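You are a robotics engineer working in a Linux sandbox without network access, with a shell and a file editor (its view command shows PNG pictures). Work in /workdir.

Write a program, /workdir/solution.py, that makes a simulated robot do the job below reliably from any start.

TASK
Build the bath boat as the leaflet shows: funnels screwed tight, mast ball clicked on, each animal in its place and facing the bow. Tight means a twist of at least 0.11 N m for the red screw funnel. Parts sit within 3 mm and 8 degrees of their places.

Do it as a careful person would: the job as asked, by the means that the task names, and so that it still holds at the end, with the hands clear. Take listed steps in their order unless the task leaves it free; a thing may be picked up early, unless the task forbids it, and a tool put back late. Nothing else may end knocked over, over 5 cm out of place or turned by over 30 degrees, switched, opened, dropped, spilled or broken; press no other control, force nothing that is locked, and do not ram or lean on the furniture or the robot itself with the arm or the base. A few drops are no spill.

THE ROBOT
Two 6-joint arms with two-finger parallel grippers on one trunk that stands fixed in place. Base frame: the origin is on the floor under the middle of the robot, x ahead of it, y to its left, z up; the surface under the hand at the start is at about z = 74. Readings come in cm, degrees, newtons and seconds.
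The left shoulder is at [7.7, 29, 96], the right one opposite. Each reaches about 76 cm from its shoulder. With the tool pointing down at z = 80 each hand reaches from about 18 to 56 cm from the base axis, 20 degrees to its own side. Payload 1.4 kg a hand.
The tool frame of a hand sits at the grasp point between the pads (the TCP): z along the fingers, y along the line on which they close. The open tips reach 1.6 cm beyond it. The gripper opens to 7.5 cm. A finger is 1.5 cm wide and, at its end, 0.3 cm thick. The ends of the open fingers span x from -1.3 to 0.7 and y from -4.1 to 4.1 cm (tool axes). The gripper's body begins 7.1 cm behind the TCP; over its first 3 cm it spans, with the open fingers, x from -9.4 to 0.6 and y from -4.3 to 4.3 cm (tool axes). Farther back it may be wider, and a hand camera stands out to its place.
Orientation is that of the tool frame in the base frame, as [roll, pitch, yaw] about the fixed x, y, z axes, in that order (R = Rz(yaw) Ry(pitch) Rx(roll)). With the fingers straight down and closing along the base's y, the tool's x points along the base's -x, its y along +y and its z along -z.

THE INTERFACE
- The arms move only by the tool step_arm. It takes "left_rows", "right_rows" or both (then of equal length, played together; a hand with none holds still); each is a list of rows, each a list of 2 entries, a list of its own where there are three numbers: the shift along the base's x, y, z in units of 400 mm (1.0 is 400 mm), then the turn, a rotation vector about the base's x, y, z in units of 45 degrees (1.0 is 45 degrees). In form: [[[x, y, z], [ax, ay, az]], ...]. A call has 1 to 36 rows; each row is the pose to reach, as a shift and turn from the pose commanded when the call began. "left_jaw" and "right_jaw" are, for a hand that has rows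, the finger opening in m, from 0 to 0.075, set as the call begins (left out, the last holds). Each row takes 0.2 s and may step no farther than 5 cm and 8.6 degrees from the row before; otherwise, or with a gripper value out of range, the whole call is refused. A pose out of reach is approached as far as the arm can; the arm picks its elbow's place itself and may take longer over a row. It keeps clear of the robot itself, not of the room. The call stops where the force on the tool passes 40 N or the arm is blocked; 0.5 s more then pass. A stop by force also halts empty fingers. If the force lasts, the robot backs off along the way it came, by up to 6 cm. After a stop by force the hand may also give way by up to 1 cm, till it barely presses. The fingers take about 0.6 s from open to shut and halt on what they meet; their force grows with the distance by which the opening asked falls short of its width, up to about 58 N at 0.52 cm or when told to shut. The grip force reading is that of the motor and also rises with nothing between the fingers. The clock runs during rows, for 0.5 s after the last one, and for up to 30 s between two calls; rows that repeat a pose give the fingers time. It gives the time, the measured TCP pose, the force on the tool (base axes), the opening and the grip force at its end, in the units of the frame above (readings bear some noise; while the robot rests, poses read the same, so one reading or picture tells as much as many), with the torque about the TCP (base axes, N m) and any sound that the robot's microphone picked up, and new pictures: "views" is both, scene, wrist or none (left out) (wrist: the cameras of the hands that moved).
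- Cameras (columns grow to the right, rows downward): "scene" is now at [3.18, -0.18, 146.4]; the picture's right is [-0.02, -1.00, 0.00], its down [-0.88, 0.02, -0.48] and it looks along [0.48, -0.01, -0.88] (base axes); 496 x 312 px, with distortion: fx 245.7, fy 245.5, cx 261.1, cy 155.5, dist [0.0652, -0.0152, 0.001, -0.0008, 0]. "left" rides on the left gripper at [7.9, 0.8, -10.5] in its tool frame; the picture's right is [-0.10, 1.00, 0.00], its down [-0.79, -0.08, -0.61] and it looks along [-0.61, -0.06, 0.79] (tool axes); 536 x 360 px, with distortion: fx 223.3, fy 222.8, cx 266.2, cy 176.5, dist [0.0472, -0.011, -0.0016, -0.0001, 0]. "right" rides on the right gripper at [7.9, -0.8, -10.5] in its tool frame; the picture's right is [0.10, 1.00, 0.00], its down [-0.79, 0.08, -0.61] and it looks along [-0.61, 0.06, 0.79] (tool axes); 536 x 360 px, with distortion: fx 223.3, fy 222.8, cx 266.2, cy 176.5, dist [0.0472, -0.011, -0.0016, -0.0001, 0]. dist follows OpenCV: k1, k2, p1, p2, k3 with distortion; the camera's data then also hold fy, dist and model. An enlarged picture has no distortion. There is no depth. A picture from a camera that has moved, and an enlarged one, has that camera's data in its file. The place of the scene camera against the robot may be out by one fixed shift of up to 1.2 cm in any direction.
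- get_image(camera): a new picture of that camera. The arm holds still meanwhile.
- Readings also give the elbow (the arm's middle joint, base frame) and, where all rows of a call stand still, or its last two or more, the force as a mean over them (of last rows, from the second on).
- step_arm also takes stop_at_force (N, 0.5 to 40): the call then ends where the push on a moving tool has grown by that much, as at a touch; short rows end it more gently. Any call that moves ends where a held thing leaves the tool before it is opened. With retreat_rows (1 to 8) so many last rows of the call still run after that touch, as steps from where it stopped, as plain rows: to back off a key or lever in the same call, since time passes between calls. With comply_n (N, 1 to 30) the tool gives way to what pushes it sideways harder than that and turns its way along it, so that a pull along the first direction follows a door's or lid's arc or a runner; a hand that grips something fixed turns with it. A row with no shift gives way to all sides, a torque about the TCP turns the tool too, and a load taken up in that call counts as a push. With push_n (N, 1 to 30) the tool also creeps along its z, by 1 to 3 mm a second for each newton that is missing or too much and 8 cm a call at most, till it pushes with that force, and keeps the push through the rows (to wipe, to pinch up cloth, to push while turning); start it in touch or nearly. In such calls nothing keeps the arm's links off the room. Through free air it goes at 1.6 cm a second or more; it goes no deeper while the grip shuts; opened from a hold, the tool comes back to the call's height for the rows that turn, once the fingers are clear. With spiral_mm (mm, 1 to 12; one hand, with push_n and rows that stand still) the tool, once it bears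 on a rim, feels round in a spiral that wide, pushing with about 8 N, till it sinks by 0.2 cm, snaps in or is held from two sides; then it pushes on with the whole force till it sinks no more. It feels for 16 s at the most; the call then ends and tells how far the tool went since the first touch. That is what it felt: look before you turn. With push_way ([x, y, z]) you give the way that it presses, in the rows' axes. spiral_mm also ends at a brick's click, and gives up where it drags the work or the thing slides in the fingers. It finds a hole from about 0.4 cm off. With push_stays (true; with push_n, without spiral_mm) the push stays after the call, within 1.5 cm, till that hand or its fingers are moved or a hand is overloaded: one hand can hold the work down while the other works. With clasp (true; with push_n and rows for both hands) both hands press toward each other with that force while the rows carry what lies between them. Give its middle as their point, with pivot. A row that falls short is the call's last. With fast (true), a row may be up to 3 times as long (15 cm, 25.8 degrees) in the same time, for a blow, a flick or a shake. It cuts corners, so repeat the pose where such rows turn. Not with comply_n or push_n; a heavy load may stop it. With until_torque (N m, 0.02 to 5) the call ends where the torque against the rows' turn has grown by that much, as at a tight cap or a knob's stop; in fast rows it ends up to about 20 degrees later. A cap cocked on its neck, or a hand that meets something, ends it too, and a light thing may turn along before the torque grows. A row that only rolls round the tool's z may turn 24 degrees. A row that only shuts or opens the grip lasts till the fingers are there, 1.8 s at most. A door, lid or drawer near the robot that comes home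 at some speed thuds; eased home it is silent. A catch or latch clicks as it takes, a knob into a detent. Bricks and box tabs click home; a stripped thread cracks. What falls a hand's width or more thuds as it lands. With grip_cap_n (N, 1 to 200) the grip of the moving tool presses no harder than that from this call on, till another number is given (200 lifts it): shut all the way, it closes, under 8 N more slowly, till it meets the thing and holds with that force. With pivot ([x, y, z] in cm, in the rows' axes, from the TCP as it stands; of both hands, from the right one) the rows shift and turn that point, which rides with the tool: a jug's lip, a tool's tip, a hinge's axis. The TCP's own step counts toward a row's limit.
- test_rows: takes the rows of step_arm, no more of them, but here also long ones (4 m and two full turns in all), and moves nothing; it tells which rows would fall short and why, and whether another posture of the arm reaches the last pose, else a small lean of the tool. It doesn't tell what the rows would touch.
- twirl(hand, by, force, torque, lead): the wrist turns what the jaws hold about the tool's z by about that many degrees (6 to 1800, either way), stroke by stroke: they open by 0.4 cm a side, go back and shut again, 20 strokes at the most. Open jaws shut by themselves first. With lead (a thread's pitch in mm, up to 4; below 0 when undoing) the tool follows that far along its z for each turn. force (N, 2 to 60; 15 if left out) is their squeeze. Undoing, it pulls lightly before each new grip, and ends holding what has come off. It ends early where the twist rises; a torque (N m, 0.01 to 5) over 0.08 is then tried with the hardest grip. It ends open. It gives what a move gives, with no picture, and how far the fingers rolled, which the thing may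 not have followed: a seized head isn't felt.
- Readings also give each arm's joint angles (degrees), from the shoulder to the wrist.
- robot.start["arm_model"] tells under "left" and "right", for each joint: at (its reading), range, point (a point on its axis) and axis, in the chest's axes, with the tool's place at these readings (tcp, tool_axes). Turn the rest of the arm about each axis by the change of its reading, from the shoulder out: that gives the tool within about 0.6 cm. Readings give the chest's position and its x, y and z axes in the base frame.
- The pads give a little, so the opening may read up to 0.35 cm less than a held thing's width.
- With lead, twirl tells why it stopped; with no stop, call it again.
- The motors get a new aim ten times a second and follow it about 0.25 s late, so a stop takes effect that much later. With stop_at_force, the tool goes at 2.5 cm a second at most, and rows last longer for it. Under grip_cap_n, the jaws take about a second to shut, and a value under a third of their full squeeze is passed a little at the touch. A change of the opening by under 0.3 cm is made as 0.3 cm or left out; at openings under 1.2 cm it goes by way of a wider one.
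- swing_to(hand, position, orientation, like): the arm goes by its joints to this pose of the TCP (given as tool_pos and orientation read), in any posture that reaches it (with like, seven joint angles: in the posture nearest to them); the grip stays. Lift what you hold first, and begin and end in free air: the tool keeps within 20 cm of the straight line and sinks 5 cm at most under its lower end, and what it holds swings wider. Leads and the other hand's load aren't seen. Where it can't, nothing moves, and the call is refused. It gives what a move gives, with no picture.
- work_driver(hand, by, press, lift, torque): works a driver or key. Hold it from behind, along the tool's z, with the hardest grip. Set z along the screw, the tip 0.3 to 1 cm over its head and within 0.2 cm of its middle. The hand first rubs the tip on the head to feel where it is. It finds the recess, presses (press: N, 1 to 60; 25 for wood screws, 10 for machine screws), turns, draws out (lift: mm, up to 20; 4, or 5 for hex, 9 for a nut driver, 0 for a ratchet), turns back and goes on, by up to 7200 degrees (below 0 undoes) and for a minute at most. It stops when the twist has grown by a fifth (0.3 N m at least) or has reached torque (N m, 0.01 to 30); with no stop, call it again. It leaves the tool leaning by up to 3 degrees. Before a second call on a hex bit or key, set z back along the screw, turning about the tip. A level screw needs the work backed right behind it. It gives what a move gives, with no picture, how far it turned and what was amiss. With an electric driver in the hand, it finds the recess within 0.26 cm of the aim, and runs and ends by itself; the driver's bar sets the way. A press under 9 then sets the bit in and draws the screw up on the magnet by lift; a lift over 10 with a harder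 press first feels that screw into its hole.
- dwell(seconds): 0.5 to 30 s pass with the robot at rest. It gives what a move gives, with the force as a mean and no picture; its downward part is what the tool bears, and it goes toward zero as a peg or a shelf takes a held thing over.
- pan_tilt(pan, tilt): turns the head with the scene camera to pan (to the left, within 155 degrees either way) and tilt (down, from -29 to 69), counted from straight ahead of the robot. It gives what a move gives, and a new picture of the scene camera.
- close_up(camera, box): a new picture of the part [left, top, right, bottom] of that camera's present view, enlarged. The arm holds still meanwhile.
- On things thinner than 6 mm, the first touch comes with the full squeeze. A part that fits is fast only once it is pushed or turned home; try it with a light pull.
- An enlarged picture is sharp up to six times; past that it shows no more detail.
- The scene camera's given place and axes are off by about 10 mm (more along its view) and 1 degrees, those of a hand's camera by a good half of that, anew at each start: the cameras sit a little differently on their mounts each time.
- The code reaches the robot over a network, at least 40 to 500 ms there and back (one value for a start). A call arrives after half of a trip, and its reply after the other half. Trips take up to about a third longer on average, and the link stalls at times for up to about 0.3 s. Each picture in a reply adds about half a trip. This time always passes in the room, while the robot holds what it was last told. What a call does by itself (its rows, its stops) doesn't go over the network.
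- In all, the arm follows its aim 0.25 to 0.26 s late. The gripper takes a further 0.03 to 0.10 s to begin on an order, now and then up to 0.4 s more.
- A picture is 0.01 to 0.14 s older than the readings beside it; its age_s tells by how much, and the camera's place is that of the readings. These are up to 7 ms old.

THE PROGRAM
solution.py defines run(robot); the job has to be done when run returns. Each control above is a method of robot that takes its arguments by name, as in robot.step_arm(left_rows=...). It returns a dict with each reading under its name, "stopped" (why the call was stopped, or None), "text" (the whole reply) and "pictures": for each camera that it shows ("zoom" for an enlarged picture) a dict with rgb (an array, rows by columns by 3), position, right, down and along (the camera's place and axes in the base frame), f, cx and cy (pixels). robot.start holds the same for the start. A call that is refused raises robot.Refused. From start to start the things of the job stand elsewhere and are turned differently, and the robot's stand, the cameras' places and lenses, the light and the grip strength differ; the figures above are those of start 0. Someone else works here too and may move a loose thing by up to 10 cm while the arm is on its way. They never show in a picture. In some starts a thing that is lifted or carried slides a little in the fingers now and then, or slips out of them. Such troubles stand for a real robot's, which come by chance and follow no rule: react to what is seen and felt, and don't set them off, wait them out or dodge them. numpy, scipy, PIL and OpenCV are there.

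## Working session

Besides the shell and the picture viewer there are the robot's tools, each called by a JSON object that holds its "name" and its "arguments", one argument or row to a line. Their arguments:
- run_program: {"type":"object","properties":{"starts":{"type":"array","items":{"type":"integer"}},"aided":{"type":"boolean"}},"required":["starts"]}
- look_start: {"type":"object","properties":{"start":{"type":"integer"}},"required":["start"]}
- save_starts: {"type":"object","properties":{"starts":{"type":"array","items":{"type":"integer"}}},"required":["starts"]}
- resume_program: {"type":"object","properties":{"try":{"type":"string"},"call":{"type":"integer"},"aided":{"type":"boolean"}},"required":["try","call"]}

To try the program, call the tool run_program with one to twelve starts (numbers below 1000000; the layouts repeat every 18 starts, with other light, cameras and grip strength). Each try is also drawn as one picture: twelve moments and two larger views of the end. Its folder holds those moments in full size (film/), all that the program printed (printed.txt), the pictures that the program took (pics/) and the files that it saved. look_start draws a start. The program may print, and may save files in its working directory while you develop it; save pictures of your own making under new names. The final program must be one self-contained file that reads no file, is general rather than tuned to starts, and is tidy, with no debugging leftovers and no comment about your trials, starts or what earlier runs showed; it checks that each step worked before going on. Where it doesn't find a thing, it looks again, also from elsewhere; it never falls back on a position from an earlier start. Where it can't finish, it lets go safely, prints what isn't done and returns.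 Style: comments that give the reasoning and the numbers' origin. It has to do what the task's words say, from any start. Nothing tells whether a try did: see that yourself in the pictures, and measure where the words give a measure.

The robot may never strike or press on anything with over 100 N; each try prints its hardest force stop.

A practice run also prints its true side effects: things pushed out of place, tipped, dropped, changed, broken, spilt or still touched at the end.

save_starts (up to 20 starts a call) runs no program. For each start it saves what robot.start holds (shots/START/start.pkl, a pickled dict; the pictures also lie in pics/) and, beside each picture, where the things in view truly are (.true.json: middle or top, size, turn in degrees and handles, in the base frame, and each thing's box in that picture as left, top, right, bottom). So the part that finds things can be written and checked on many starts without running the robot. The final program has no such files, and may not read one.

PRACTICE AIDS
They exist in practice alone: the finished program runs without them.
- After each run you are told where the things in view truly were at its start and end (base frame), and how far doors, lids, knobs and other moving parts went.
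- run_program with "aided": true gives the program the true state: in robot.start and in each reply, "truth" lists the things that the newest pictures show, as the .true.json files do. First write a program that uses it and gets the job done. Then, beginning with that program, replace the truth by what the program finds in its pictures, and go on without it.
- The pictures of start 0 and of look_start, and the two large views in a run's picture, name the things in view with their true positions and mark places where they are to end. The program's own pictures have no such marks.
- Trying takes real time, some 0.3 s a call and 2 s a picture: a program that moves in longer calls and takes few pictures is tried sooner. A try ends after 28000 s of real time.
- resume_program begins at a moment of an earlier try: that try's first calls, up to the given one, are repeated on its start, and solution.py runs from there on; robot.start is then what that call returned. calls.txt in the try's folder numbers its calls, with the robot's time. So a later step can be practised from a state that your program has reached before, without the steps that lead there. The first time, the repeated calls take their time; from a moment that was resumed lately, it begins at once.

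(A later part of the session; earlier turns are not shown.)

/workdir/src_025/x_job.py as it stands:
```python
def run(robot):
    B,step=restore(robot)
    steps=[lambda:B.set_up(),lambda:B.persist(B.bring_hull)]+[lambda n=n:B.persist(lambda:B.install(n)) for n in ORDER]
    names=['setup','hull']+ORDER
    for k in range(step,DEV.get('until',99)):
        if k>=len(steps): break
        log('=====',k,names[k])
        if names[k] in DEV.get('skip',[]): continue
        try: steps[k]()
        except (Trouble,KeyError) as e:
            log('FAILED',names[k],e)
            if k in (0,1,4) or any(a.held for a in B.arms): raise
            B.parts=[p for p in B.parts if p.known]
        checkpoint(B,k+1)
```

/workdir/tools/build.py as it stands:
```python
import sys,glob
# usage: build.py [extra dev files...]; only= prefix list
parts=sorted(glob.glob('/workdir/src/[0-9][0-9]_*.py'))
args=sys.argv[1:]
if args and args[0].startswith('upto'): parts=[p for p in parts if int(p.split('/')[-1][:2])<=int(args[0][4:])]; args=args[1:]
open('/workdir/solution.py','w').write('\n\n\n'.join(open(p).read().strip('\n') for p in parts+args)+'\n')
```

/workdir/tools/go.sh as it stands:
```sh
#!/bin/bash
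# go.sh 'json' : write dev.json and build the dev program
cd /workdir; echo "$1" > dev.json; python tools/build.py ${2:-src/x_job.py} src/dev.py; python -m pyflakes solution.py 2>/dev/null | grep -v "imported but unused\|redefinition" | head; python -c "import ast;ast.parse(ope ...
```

```bash
cd /workdir && cat src/70_handling.py
```

```text
# --------------------------------------------------------------------------
# Picking and placing
# --------------------------------------------------------------------------

PITCH = 0.2          # of the funnels' thread (cm), from how far they sink with each turn
THREAD = 1.2         # and its length
TIGHT = 0.2          # N m: nearly twice what is asked, since the twist is read only roughly
ROLL_FRICTION = 0.08  # what the wrist's torque reads while it turns freely


def hand_over(part, seat, height, aside=(0, 0), yaw=0):
    """The hand's pose with the part that it holds that far over its seat."""
    if seat.support is None:
        return raised(seat.T, height) @ inverse(part.local)
    return seat.T @ upright(*aside, height, yaw) @ inverse(part.local)


class Handler(Seeker):
    def over(self, part, hand):
        """By how much the hand must rise for its fingertips to be level with the part's top."""
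        return max(part.points()[:, 2].max() - apply(hand, (0, 0, 1.6))[2], 0) + 0.3

    def grasp(self, part, later):
        """Shuts on the part with the arm and the grip that suit what comes later.
        Gives the arm, and the hand's pose in the part's axes."""
        kind = part.kind
        for attempt in range(4):
            cost, arm, turn, k = self.best_grip(part, later)
            if cost == np.inf:
                raise Trouble(f'the {part.name} is out of reach')
            planned = part.T @ kind.turns[turn] @ kind.approaches[k]
            self.make_way(arm)
            self.go(arm, lifted(arm, arm.posture(planned), min(self.over(part, planned), 7) + 2.5))
            arm.set_jaws(kind.widths[k] + 2 * SPARE)
            arm.stroke(arm.modelled(arm.target))
            self.refind(arm, part)
            goal = part.T @ kind.turns[turn] @ kind.approaches[k]
            change = difference(goal, planned)
            if (length(change[:3]) < 1.5 and length(change[3:]) < 0.25 * (1 + attempt)
                    and self.pick_costs(arm, part, part.T)[turn, k] < np.inf):
                break
            if self.best_grip(part, {arm: later[arm]})[0] < cost + 2:
                later = {arm: later[arm]}
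        else:
            raise Trouble(f"the {part.name} doesn't keep still")
        self.come_down(arm, part, goal)
        miss = inverse(goal) @ arm.hand.T
        arm.set_jaws(0, 6, grip_cap_n=kind.squeeze)
        trace('grip', part, arm, cost, 'tilt', 180 - lean_of(goal), 'miss', miss[:3, 3], 'width', kind.widths[k], arm.opening,
              np.degrees(arm.q).round())
        if arm.opening < 0.6 * kind.widths[k] - 0.1:
            arm.set_jaws(kind.widths[k] + 2 * SPARE)
            arm.shunned.append(arm.q)
            raise Trouble(f'the fingers missed the {part.name}')
        # The pads centre the part between them and square it up; the rest of the miss stays.
        stays = pose(miss[:3, 3] * (1, 0, 1), rotation(rotation_vector(miss[:3, :3]) * (0, 1, 0)))
        return arm, kind.grips[k] @ stays

    def come_down(self, arm, part, goal):
        """With the elbow nearly straight a stroke may miss by millimetres; the next one allows for
        that, and more timidly once it has overshot. Fingers that stay too high would shut on the
        part's shoulder and squirt it away."""
        q, aim, gain, miss = arm.posture(goal), goal, 0.6, np.zeros(3)
        arm.stroke(arm.modelled(lifted(arm, q, self.over(part, goal) + 0.5)))
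        arm.slide(arm.modelled(lifted(arm, q, 0.6)))
        for slack in (0, 0, 0, 0.05, 0.1, 0.15, 0.2):
            arm.stroke(aim, free=False)
            last, miss = miss, (goal - arm.hand.T)[:3, 3]
            trace('come down', part, miss)
            blocked = length(miss) > 0.75 and length(miss - last) < 0.15
            if blocked or (length(miss) < 0.3 + slack and miss[2] > -0.2 - slack):
                break
            gain *= 0.55 if miss @ last < 0 else 1
            aim = shifted(aim, np.clip(gain * miss, -0.3, 0.3))
        arm.settle()
        if length(miss) > (0.75 if part.kind.radius > 10 else 0.5):
            arm.shunned.append(q)
            raise Trouble(f"the fingers don't get round the {part.name}")

    def leave(self, arm, part):
        arm.slide(arm.modelled(lifted(arm, arm.target, min(self.over(part, arm.hand.T), 7) + 1.5)))

    def hold(self, arm, part, grip):
        part.parent, part.local, arm.held = arm.hand, inverse(grip), part
        arm.free_bias, arm.load_width, arm.taken_at, arm.fumbles = arm.bias.copy(), arm.opening, arm.q, 0
        arm.load_doubt, arm.load_support = grip_doubt(part, (0.15, 0.06, 0.15), (1.5, 2, 3)), 0.0

    def pick(self, part, later):
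        arm, grip = self.grasp(part, later)
        self.hold(arm, part, grip)
        arm.slide(arm.modelled(lifted(arm, arm.target, 3)))
        self.check_load(arm)
        return arm

    def let_go(self, arm, seat):
        """Opens just enough, and leaves straight upward."""
        part, arm.bias = arm.held, arm.free_bias
        arm.settle()
        arm.set_jaws(arm.opening + 0.2 + 2 * RELEASE)
        part.attach(seat.support)
        part.local = raised(part.local, -max(misfit(part, seat)[0][2], 0) if seat.fall else 0)
        arm.held = None
        self.leave(arm, part)

    def tow_plan(self):
        """A better site to which the boat can slide freely, one of the parts that the posts
        run through as a handle, and what that handle's grips cost on the way."""
        hull, start = self.hull, self.hull.local
        handles = [part for part in self.parts if part.done and part.name in ('hull', 'deck', 'cabin', 'roof')]
        for site in self.building_sites()[:150:3]:
            way = np.array([between(start, site, share) for share in np.linspace(0, 1, 30)])
            room = self.standing_room(hull, way)[0]
            if awkwardness(site) < awkwardness(start) - 0.5 and room.min() > min(room[0], 1) - 0.2:
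                later = {handle: dict.fromkeys(self.free_arms(), 0) for handle in handles}
                for hull.local, handle, arm in itertools.product(way[14::15], handles, self.free_arms()):
                    later[handle][arm] += self.pick_costs(arm, handle, handle.T)
                hull.local = start
                costs = {handle: self.best_grip(handle, later[handle])[0] for handle in handles}
                handle = min(costs, key=costs.get)
                if costs[handle] < np.inf:
                    return site, handle, later[handle]

    def tow(self, site, handle, later):
        hull = self.hull
        arm, _ = self.grasp(handle, later)
        start, hold = hull.local, inverse(hull.local) @ arm.hand.T
        self.site, self.boat_moved = site, True
        try:
            arm.follow([arm.posture(between(start, site, share) @ hold) for share in np.linspace(0, 1, 36)[1:]])
        finally:
            hull.local = levelled(arm.hand.T @ inverse(hold))
            arm.settle()
            arm.set_jaws(arm.opening + 2 * SPARE)
        trace('tow', handle, arm, start, site, hull.local)
        self.leave(arm, handle)

    def trim(self, pennant):
        """Under the ball the pennant can't be lifted any more. The fingers turn it
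        by closing on its flag where that ought to be, 20 degrees at a time."""
        seat, opening = self.seat(pennant), 4.0

        def pinches():
            turn = misfit(pennant, seat)[2]
            return seat.T @ upright(0, 0, 0, turn - np.clip(turn, -20, 20)) @ np.array(
                [row[0] for row in grips((-2.9, 0, 2.3), 0, (0, 180), (0.6,))])

        costs = [posture_costs(arm, pinches(), opening, self.obstacles(arm, pennant), 0) for arm in self.arms]
        number, k = np.unravel_index(np.argmin(costs), np.shape(costs))
        arm = self.arms[number]
        if np.min(costs) == np.inf:
            raise Trouble("the pennant's flag is out of reach")
        self.make_way(arm)
        self.go(arm, lifted(arm, arm.posture(pinches()[k]), 4))
        arm.set_jaws(opening)
        arm.stroke(arm.modelled(arm.target))
        self.refind(arm, pennant)
        self.come_down(arm, pennant, pinches()[k])
        arm.set_jaws(0.25, 6)
        pennant.local = pennant.local @ upright(0, 0, 0, -np.clip(misfit(pennant, seat)[2], -20, 20))
        arm.set_jaws(opening)
        self.leave(arm, pennant)

    def draw_near(self, buoy):
        """A buoy that lies beyond a grip's reach is drawn closer with the shut fingertips, which
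        bear on its near side with 3 N."""

        def choice(arms):
            costs = np.array([self.hook_costs(arm, buoy) for arm in arms])
            if costs.min() == np.inf:
                raise Trouble('the buoy is out of reach')
            number, *k = np.unravel_index(costs.argmin(), costs.shape)
            return arms[number], tuple(k)

        arm, k = choice(self.free_arms())
        self.make_way(arm)
        self.go(arm, lifted(arm, arm.posture(hooks(buoy, 0)[k]), 3.5))
        arm.set_jaws(5)
        arm.stroke(arm.modelled(arm.target))
        self.refind(arm, buoy)
        _, k = choice([arm])
        way = [hooks(buoy, drawn)[k] for drawn in np.linspace(0, DRAW, 21)]
        arm.set_jaws(0, 6, grip_cap_n=10)
        self.come_down(arm, buoy, way[0])
        arm.bear([1, 2, 3])
        arm.follow([arm.posture(T) for T in way[1:]], force=3)
        buoy.local = shifted(buoy.local, (way[-1] - way[0])[:3, 3])
        trace('drawn', buoy, arm, k, buoy.T)
        self.leave(arm, buoy)

    def place(self, arm, seat):
        part = arm.held
        costs = self.place_costs(arm, part, seat).ravel()
        if costs.min() == np.inf:
            raise Trouble(f"the {part.name} can't be put in place as it is held")
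        part.local = part.local @ inverse(part.kind.turns[costs.argmin()])   # a turn that leaves it as it is
        goal = functools.partial(hand_over, part, seat)
        self.make_way(arm)
        if seat.support is not None:
            self.check_boat()
        self.go(arm, lifted(arm, arm.posture(goal(seat.entry + 1)), 2))
        arm.stroke(goal(seat.entry + 1), tip=apply(part.T, seat.point))
        if seat.support is not None or part.kind.rests:
            self.watch(arm, seat, goal)
        if seat.support is None:
            self.check_load(arm)
            arm.stroke(goal(0.7))
            arm.slide(goal(-0.3), 0.3)
        else:
            part.support, part.home = seat.support, seat.local
            self.hover(arm, seat, goal)
            {'funnel': self.screw, 'ball': self.click}.get(part.name, self.insert)(arm, seat, goal)
        self.finish(arm, seat)

    def watch(self, arm, seat, goal):
        """Has the other hand look on while this one puts its part in and leaves again."""
        ends = [arm.posture(goal(0, yaw=-angle)) for angle in range(0, SWEEP * (arm.held.name == 'funnel') + 1, 30)]
        self.post_observer(arm, arm.held, apply(raised(seat.T, seat.entry), seat.point),
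                           ends[:1] + [lifted(arm, q, max(9, seat.entry + 3)) for q in ends])

    def finish(self, arm, seat):
        part = arm.held
        self.let_go(arm, seat)
        if part.done:   # felt to be tight, or heard to click
            part.local = part.home
        else:
            self.confirm(arm, part, seat)
        if self.observer is not None:
            self.park(self.observer)

    def hover(self, arm, seat, goal):
        """Brings the held part to rest just over its seat."""
        for attempt in range(4):
            shift, lean, turn = self.measure(arm, seat)
            if attempt and length(shift[:2]) < 0.15 and lean < 2 and abs(turn) < 2:
                break
            if self.place_costs(arm, arm.held, seat).ravel()[0] == np.inf and (lean > 6 or abs(turn) > 6):
                raise Trouble(f'the {arm.held.name} has shifted too far in the fingers')
            arm.stroke(goal(seat.entry + 0.7), tip=apply(arm.held.T, seat.point))

    def enter(self, arm, seat, goal, entered):
        """Comes down, with 2 or 3 N at most, till the part has entered. A miss leaves it resting
        on the rim, where it is measured to aim better. Gives the aim that worked."""
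        part, aside, depth = arm.held, np.zeros(2), 0.6
        for attempt in range(12):
            # The cameras may be half a millimetre out, so later tries feel round their aim.
            probe = 0.03 * math.sqrt(max(attempt - 2, 0)) * np.array([math.cos(2.4 * attempt), math.sin(2.4 * attempt)])
            arm.stroke(goal(seat.entry - depth, aside + probe), free=False, tip=apply(part.T, seat.point))
            trace('try', part, attempt, *misfit(part, seat), 'entry', seat.entry, 'aside', aside, probe)
            shift = self.measure(arm, seat)[0]
            if entered(shift):
                return aside + probe
            aside -= np.clip(0.3 * (shift[:2] - probe), -0.1, 0.1)
            if length(shift[:2]) < 0.12 and shift[2] < seat.entry - 0.06:   # past the rim, but the hand stays high
                depth = min(depth + 0.15, 1.0)
        arm.fumbles += 1
        arm.shunned.append(arm.q)
        raise Trouble(f"the {part.name} doesn't find its place")

    def insert(self, arm, seat, goal):
        def entered(shift):
            return shift[2] < seat.entry - 0.28 and length(shift[:2]) < 0.4

        def down(shift):
            return shift[2] < seat.fall + (0.5 if arm.held.name == 'buoy' else 0.2)   # a buoy slips down by itself

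        for attempt in range(4):
            if not entered(misfit(arm.held, seat)[0]):
                aside = self.enter(arm, seat, goal, entered)
                if not (seat.fall and down(misfit(arm.held, seat)[0])):
                    arm.slide(goal(seat.fall or -0.4, aside), 0.4)
            else:   # it binds on the way, so it is drawn back a little and set straight
                arm.stroke(goal(seat.fall - 0.2 - 0.2 * attempt), free=False)
            trace('down', arm.held, *misfit(arm.held, seat))
            if down(misfit(arm.held, seat)[0]) or down(self.measure(arm, seat)[0]):
                return
        raise Trouble(f"the {arm.held.name} doesn't go down")

    def click(self, arm, seat, goal):
        """Presses the ball on, harder and harder till it is heard to take."""
        self.enter(arm, seat, goal, lambda shift: shift[2] < seat.entry - 0.4 and length(shift[:2]) < 0.2)
        arm.settle()
        arm.set_jaws(0, 3, grip_cap_n=FULL_SQUEEZE)
        for force in range(4, 33, 4):
            reply = arm.bear([force - 2, force, force])
            trace('press', force, *misfit(arm.held, seat), np.degrees(arm.q - arm.target).round(1))
            heard = 'snap' in reply['text'] or 'click' in reply['text']
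            if heard:
                break
        arm.bear(np.linspace(force, 0, 5))
        arm.held.done = heard or self.measure(arm, seat)[0][2] < 0.15
        if not arm.held.done:
            arm.fumbles += 1
            raise Trouble("the ball doesn't click on")

    def screw(self, arm, seat, goal):
        rests = []

        def centred(shift):
            """The post's tip centres the funnel. Where the cameras are a millimetre out, that
            shows in two tries that end at the same place."""
            rests.append(shift[:2])
            steady = len(rests) > 1 and length(rests[-1] - rests[-2]) < 0.06
            return length(shift[:2]) < (0.16 if steady else 0.08)

        self.enter(arm, seat, goal, centred)
        self.run_down(arm, seat, goal, THREAD)

    def screw_further(self, funnel):
        """Takes a funnel anew that was let go on its thread."""
        seat = Seat(funnel.support, funnel.home)

        def set_on_post():
            funnel.local = raised(seat.local, np.clip(misfit(funnel, seat)[0][2], 0, THREAD))
            return misfit(funnel, seat)[0][2]

        set_on_post()
        arm, _ = self.grasp(funnel, {arm: self.place_costs(arm, funnel, seat) for arm in self.free_arms()})
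        height = set_on_post()
        self.hold(arm, funnel, inverse(funnel.T) @ arm.hand.T)
        goal = functools.partial(hand_over, funnel, seat)
        self.watch(arm, seat, goal)
        self.run_down(arm, seat, goal, height)
        self.finish(arm, seat)

    def run_down(self, arm, seat, goal, height):
        """Turns the funnel down in half turns of the hand, then tightens it. Once it is on the
        thread it counts as part of the boat: if the hand rose with it, the boat would come along."""
        part, drifts = arm.held, {looker: looker.drift for looker in self.lookers(arm)}

        def turn(angles, **options):
            """Gives whether the hand got there."""
            try:
                arm.follow([arm.posture(goal(height + PITCH * angle / 360, yaw=angle)) for angle in angles], **options)
            except Stopped:
                return False
            return True

        def tighten():
            """The boat would turn along at 0.13 N m; 10 N from above hold it for three times that."""
            arm.bear([3, 6, 10])
            twists = [0, 0]
            for angle in range(-3, -90, -3):
                if min(twists[-2:]) > TIGHT or not turn([angle + 1.5, angle], force=10):
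                    break
                twists.append(arm.twist - ROLL_FRICTION)
                trace('tighten', angle, arm.twist, np.degrees(arm.q - arm.target).round(1))
            arm.settle()
            arm.bear([6, 3, 0])
            return min(twists[-2:]) > TIGHT

        home, misgivings = False, 0
        for _ in range(18):   # twelve half turns are needed
            yaw = yaw_of(arm.hand.T)
            if home and height < 0.25:
                part.slack = not tighten()
                if not part.slack:
                    return
                misgivings += 1
            else:   # slowly near the end, since the stop comes a quarter of a second late
                home = not turn(np.linspace(0, -SWEEP, 24 if height > 0.3 else 46)[1:], force=1.5, until_torque=0.06)
            part.done = part.slack = True
            angle = wrapped(yaw_of(arm.hand.T) - yaw + 90) - 90
            height = max(height + PITCH * angle / 360, 0)
            seen, support = self.funnel_height(arm, seat, height, drifts)
            trace('turn', angle, 'twist', arm.twist, 'height', height, seen, support, 'opening', arm.opening)
            if support > 0.55:
                height = seen
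            misgivings += (support <= 0.55) + (abs(arm.opening - arm.load_width) > 0.3)
            if misgivings >= 3:
                break
            arm.settle()
            arm.set_jaws(arm.load_width + 2 * SPARE)
            turn(np.linspace(angle, 0, 24))
            with contextlib.suppress(Stopped):
                arm.stroke(goal(height))
            arm.settle()
            arm.set_jaws(0, 6, grip_cap_n=40 if home else 12)
        raise Trouble("a funnel doesn't get tight")
```

```bash
cd /workdir && cat src/80_job.py src/90_run.py
```

```text
# --------------------------------------------------------------------------
# The job
# --------------------------------------------------------------------------

# The leaflet's steps.
ORDER = ['hull', 'wheel', 'ballast', 'deck', 'cabin', 'roof', 'funnel', 'funnel', 'mast', 'buoy', 'buoy',
         'pennant', 'ball', 'giraffe body', 'lion body', 'fox body', 'giraffe head', 'lion head', 'fox head']
PATIENCE = 8   # troubles in one step


class Builder(Handler):
    def to_do(self):
        names = ORDER.copy()
        for part in self.parts:
            if part.done and not part.slack:
                names.remove(part.name)
        return names

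    def build(self):
        """Takes the steps in their order, and repeats each till it has worked."""
        self.set_up()
        troubles, shaken, finished = collections.Counter(), not all(part.known for part in self.parts), False
        while not finished:
            left = len(self.to_do())
            try:
                if shaken:
                    self.recover()
                shaken = False
                trace('=====', len(ORDER) + 1 - len(self.to_do()), (self.to_do() + ['end'])[0])
                if self.hull.done and troubles[left] < 4:
                    self.bring_boat_back()
                if self.to_do():
                    self.take_step(self.to_do()[0])
                else:
                    finished = self.check_work()
            except SETBACKS as trouble:
                trace('TROUBLE', trouble)
                troubles[left] += 1
                if troubles[left] > PATIENCE:
                    raise Failure(trouble)
                shaken = True

    def take_step(self, name):
        if name == 'hull':
            self.bring_hull()
        else:
            for arm in self.arms:
                if arm.held is not None and arm.held.name != name:
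                    self.put_down(arm, self.seat(self.deck) if arm.held is self.deck else None)
            self.install(name)
        for arm in self.arms:
            arm.shunned.clear()

    def bring_hull(self):
        """The deck lies where the boat is best built. The right hand holds it aside, in a grip
        with which it can be put down elsewhere, while the left one brings the hull there."""
        hull, deck, right = self.hull, self.deck, self.arms[1]
        sites = self.building_sites()
        if not len(sites):
            raise Trouble('there is no room to build the boat')
        self.site = sites[0]
        if right.held is None:
            first, start = {right: self.pick_costs(right, deck, deck.T).min(0)}, hull.local
            hull.local = self.site
            later = self.later_costs(deck, self.stopover(deck, self.seat(deck), first)[1] or self.seat(deck), [right])
            hull.local = start
            self.pick(deck, later)
        edge = min(apply(T, hull.kind.points)[:, 1].min() for T in (hull.T, self.site))
        aside = lifted(right, right.target, TABLE + 17 - right.hand.T[2, 3])
        while apply(right.modelled(aside) @ deck.local, deck.kind.points)[:, 1].max() > edge - 6:
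            aside[0] -= 0.03
        self.go(right, aside)
        self.move(hull, Seat(None, self.site))
        hull.done = True

    def bring_boat_back(self):
        """If someone has pushed it to the table's edge, or to where it is hard to reach."""
        plan = awkwardness(self.hull.T) > awkwardness(self.site) + 0.7 and self.tow_plan()
        if plan:
            self.tow(*plan)
            self.recover()

    def install(self, name):
        for part in self.parts:
            if part.slack:
                return self.screw_further(part)
        if len(self.free_arms()) == 2:
            self.check_table()
        parts = [part for part in self.parts if part.name == name and not part.done and part.known]
        if not parts:
            raise Trouble(f"the {name} isn't to be seen")
        part = min(parts, key=lambda part: (part.parent is None, part.T[0, 3]))
        seat = self.seat(part)
        if self.holder(part) is None and seated(part, seat) and name != 'funnel':   # it has dropped into place
            part.attach(seat.support)
            part.support, part.home = seat.support, seat.local
        else:
            self.move(part, seat)
        part.done = True

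    def move(self, part, seat):
        """From wherever the part stands to the seat, by way of a stopover if no one grip suits both."""
        for _ in range(5):
            arm = self.holder(part)
            if arm is None:
                self.get_at(part)
                later = self.later_costs(part, seat, self.free_arms())
                cost = self.best_grip(part, later)[0]
                detour, stop = self.stopover(part, seat) if cost > 8 else (np.inf, None)
                arm = self.pick(part, self.later_costs(part, stop, later) if detour + 5 < cost else later)
            cost = self.place_costs(arm, part, seat).min() + 6 * arm.fumbles ** 2
            detour, stop = self.stopover(part, seat) if cost > 9 else (np.inf, None)
            if cost == detour == np.inf:
                if part is not self.deck:   # where that was taken, the hull stands now
                    self.put_back(arm)
                raise Trouble(f"the {part.name} can't be put anywhere as it is held")
            if cost < detour + 5:
                return self.place(arm, seat)
            trace('stopover', part, stop.T, cost, detour)
            self.place(arm, stop)
        raise Trouble(f'no grip brings the {part.name} to its place')

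    def get_at(self, part):
        """Sees to it that there is a grip on the part."""
        arms = self.free_arms()
        if self.make_room(part, lambda: self.best_grip(part, dict.fromkeys(arms, 0))[0]):
            return
        if part.name == 'buoy' and self.make_room(part, lambda: min(self.hook_costs(arm, part).min() for arm in arms)):
            return self.draw_near(part)
        part.doubt()
        raise Trouble(f'the {part.name} is out of reach')

    def make_room(self, part, cost):
        """Puts neighbours of the part elsewhere till the cost is finite. Gives whether it is."""

        def cost_without(others):
            for other in others:
                other.known = False
            result = cost()
            for other in others:
                other.known = True
            return result

        near = [other for other in self.parts if other.known and other.parent is None and not other.done
                and other is not part and length((other.T - part.T)[:3, 3]) < 16]
        while cost() == np.inf:
            if cost_without(near) == np.inf:
                return False
            other = min(near, key=lambda other: (cost_without([other]), length((other.T - part.T)[:3, 3])))
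            near.remove(other)
            stop = self.stopover(other, None)[1]
            trace('make room', other, stop and stop.T)
            if stop is not None:
                self.put_down(self.pick(other, self.later_costs(other, stop, self.free_arms())))
        return True

    def put_down(self, arm, seat=None):
        """Wherever there is room, so that it can be taken again for the seat."""
        self.make_way(arm)
        self.check_load(arm)
        stop = self.stopover(arm.held, seat)[1]
        if stop is not None:
            self.place(arm, stop)

    def check_work(self):
        """The pennant and the heads are loose, and a hand may have brushed them since they were
        put on. Gives whether all are as they should be; if so, the hands are clear."""
        for part in [part for part in self.parts if part.name == 'pennant' or part.name.endswith('head')]:
            seat = self.seat(part)
            arm = self.look_from_above(apply(part.T, (0, 0, part.kind.height)), self.arms)
            if arm is None:
                continue
            self.post_observer(arm, part, apply(part.T, part.kind.middle), [arm.q])
            guesses = [part.local] + [seat.local @ upright(0, 0, 0, yaw) for yaw in (15, -15, 35, -35, 60, -60)]
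            support = self.locate(arm, part, spread(0.2, 4), guesses)
            trace('check', part, *misfit(part, seat), support)
            if part.name == 'pennant':
                if support > 0.4 and abs(misfit(part, seat)[2]) > 4.5:
                    self.trim(part)
                    raise Trouble("the pennant doesn't point aft")
            elif support < 0.4 or not seated(part, seat):
                part.done = False
                if support < 0.4:
                    part.doubt()
                raise Trouble(f"the {part.name} isn't in its place")
        for arm in self.arms:
            self.park(arm)
        return True

    def put_back(self, arm):
        """Whatever the fingers still hold goes back to where it was taken, to be looked for anew."""
        part = arm.held
        if arm.opening > 0.6 * arm.load_width:
            self.go(arm, lifted(arm, arm.taken_at, 3))
            arm.slide(arm.modelled(arm.taken_at))
        part.attach(None)
        part.known, arm.held, arm.bias = False, None, arm.free_bias
        arm.set_jaws(arm.load_width + 2 * SPARE)
        arm.slide(arm.modelled(lifted(arm, arm.target, 3)))

    def recover(self):
        """Back off, see what the hands still hold, and look for whatever is lost."""
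        for arm in self.arms:
            part = arm.held
            if part is not None and part.done:
                self.let_go(arm, Seat(part.support, part.home))
            elif arm.cornered:
                arm.back_off()
            if arm.held is not None and (arm.opening < 0.6 * arm.load_width or not part.known):
                self.put_back(arm)
        lost = self.boat_moved or not all(part.known for part in self.parts)
        for arm in sorted(self.arms, key=lambda arm: (arm.held is not None, -arm.hand.T[2, 3])):
            if self.room(arm, self.columns(arm, other_arm=False)) < 1.5:
                arm.slide(arm.modelled(lifted(arm, arm.target, 3)))
            if lost or arm.held is None:
                self.park(arm)
        if lost:
            self.search()

    def give_up(self):
        """Puts down what the hands hold, and takes them out of the way."""
        for arm in self.arms:
            with contextlib.suppress(*SETBACKS):
                if arm.held is not None and arm.held.done:
                    self.let_go(arm, Seat(arm.held.support, arm.held.home))
                elif arm.held is not None and arm.held.known:
                    self.put_down(arm)
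            with contextlib.suppress(*SETBACKS):
                if arm.held is not None:
                    self.put_back(arm)
                self.park(arm)
def run(robot):
    builder = Builder(robot)
    try:
        builder.build()
        print('The boat is built.')
    except Failure as reason:
        builder.give_up()
        print(f"Stopped: {reason}. Not done: {', '.join(builder.to_do()) or 'the last check'}.")
```

```bash
cd /workdir && tools/go.sh '{}' && cp -r src backup/src_039 && wc solution.py
```

```text
  3350  21029 176061 solution.py
```

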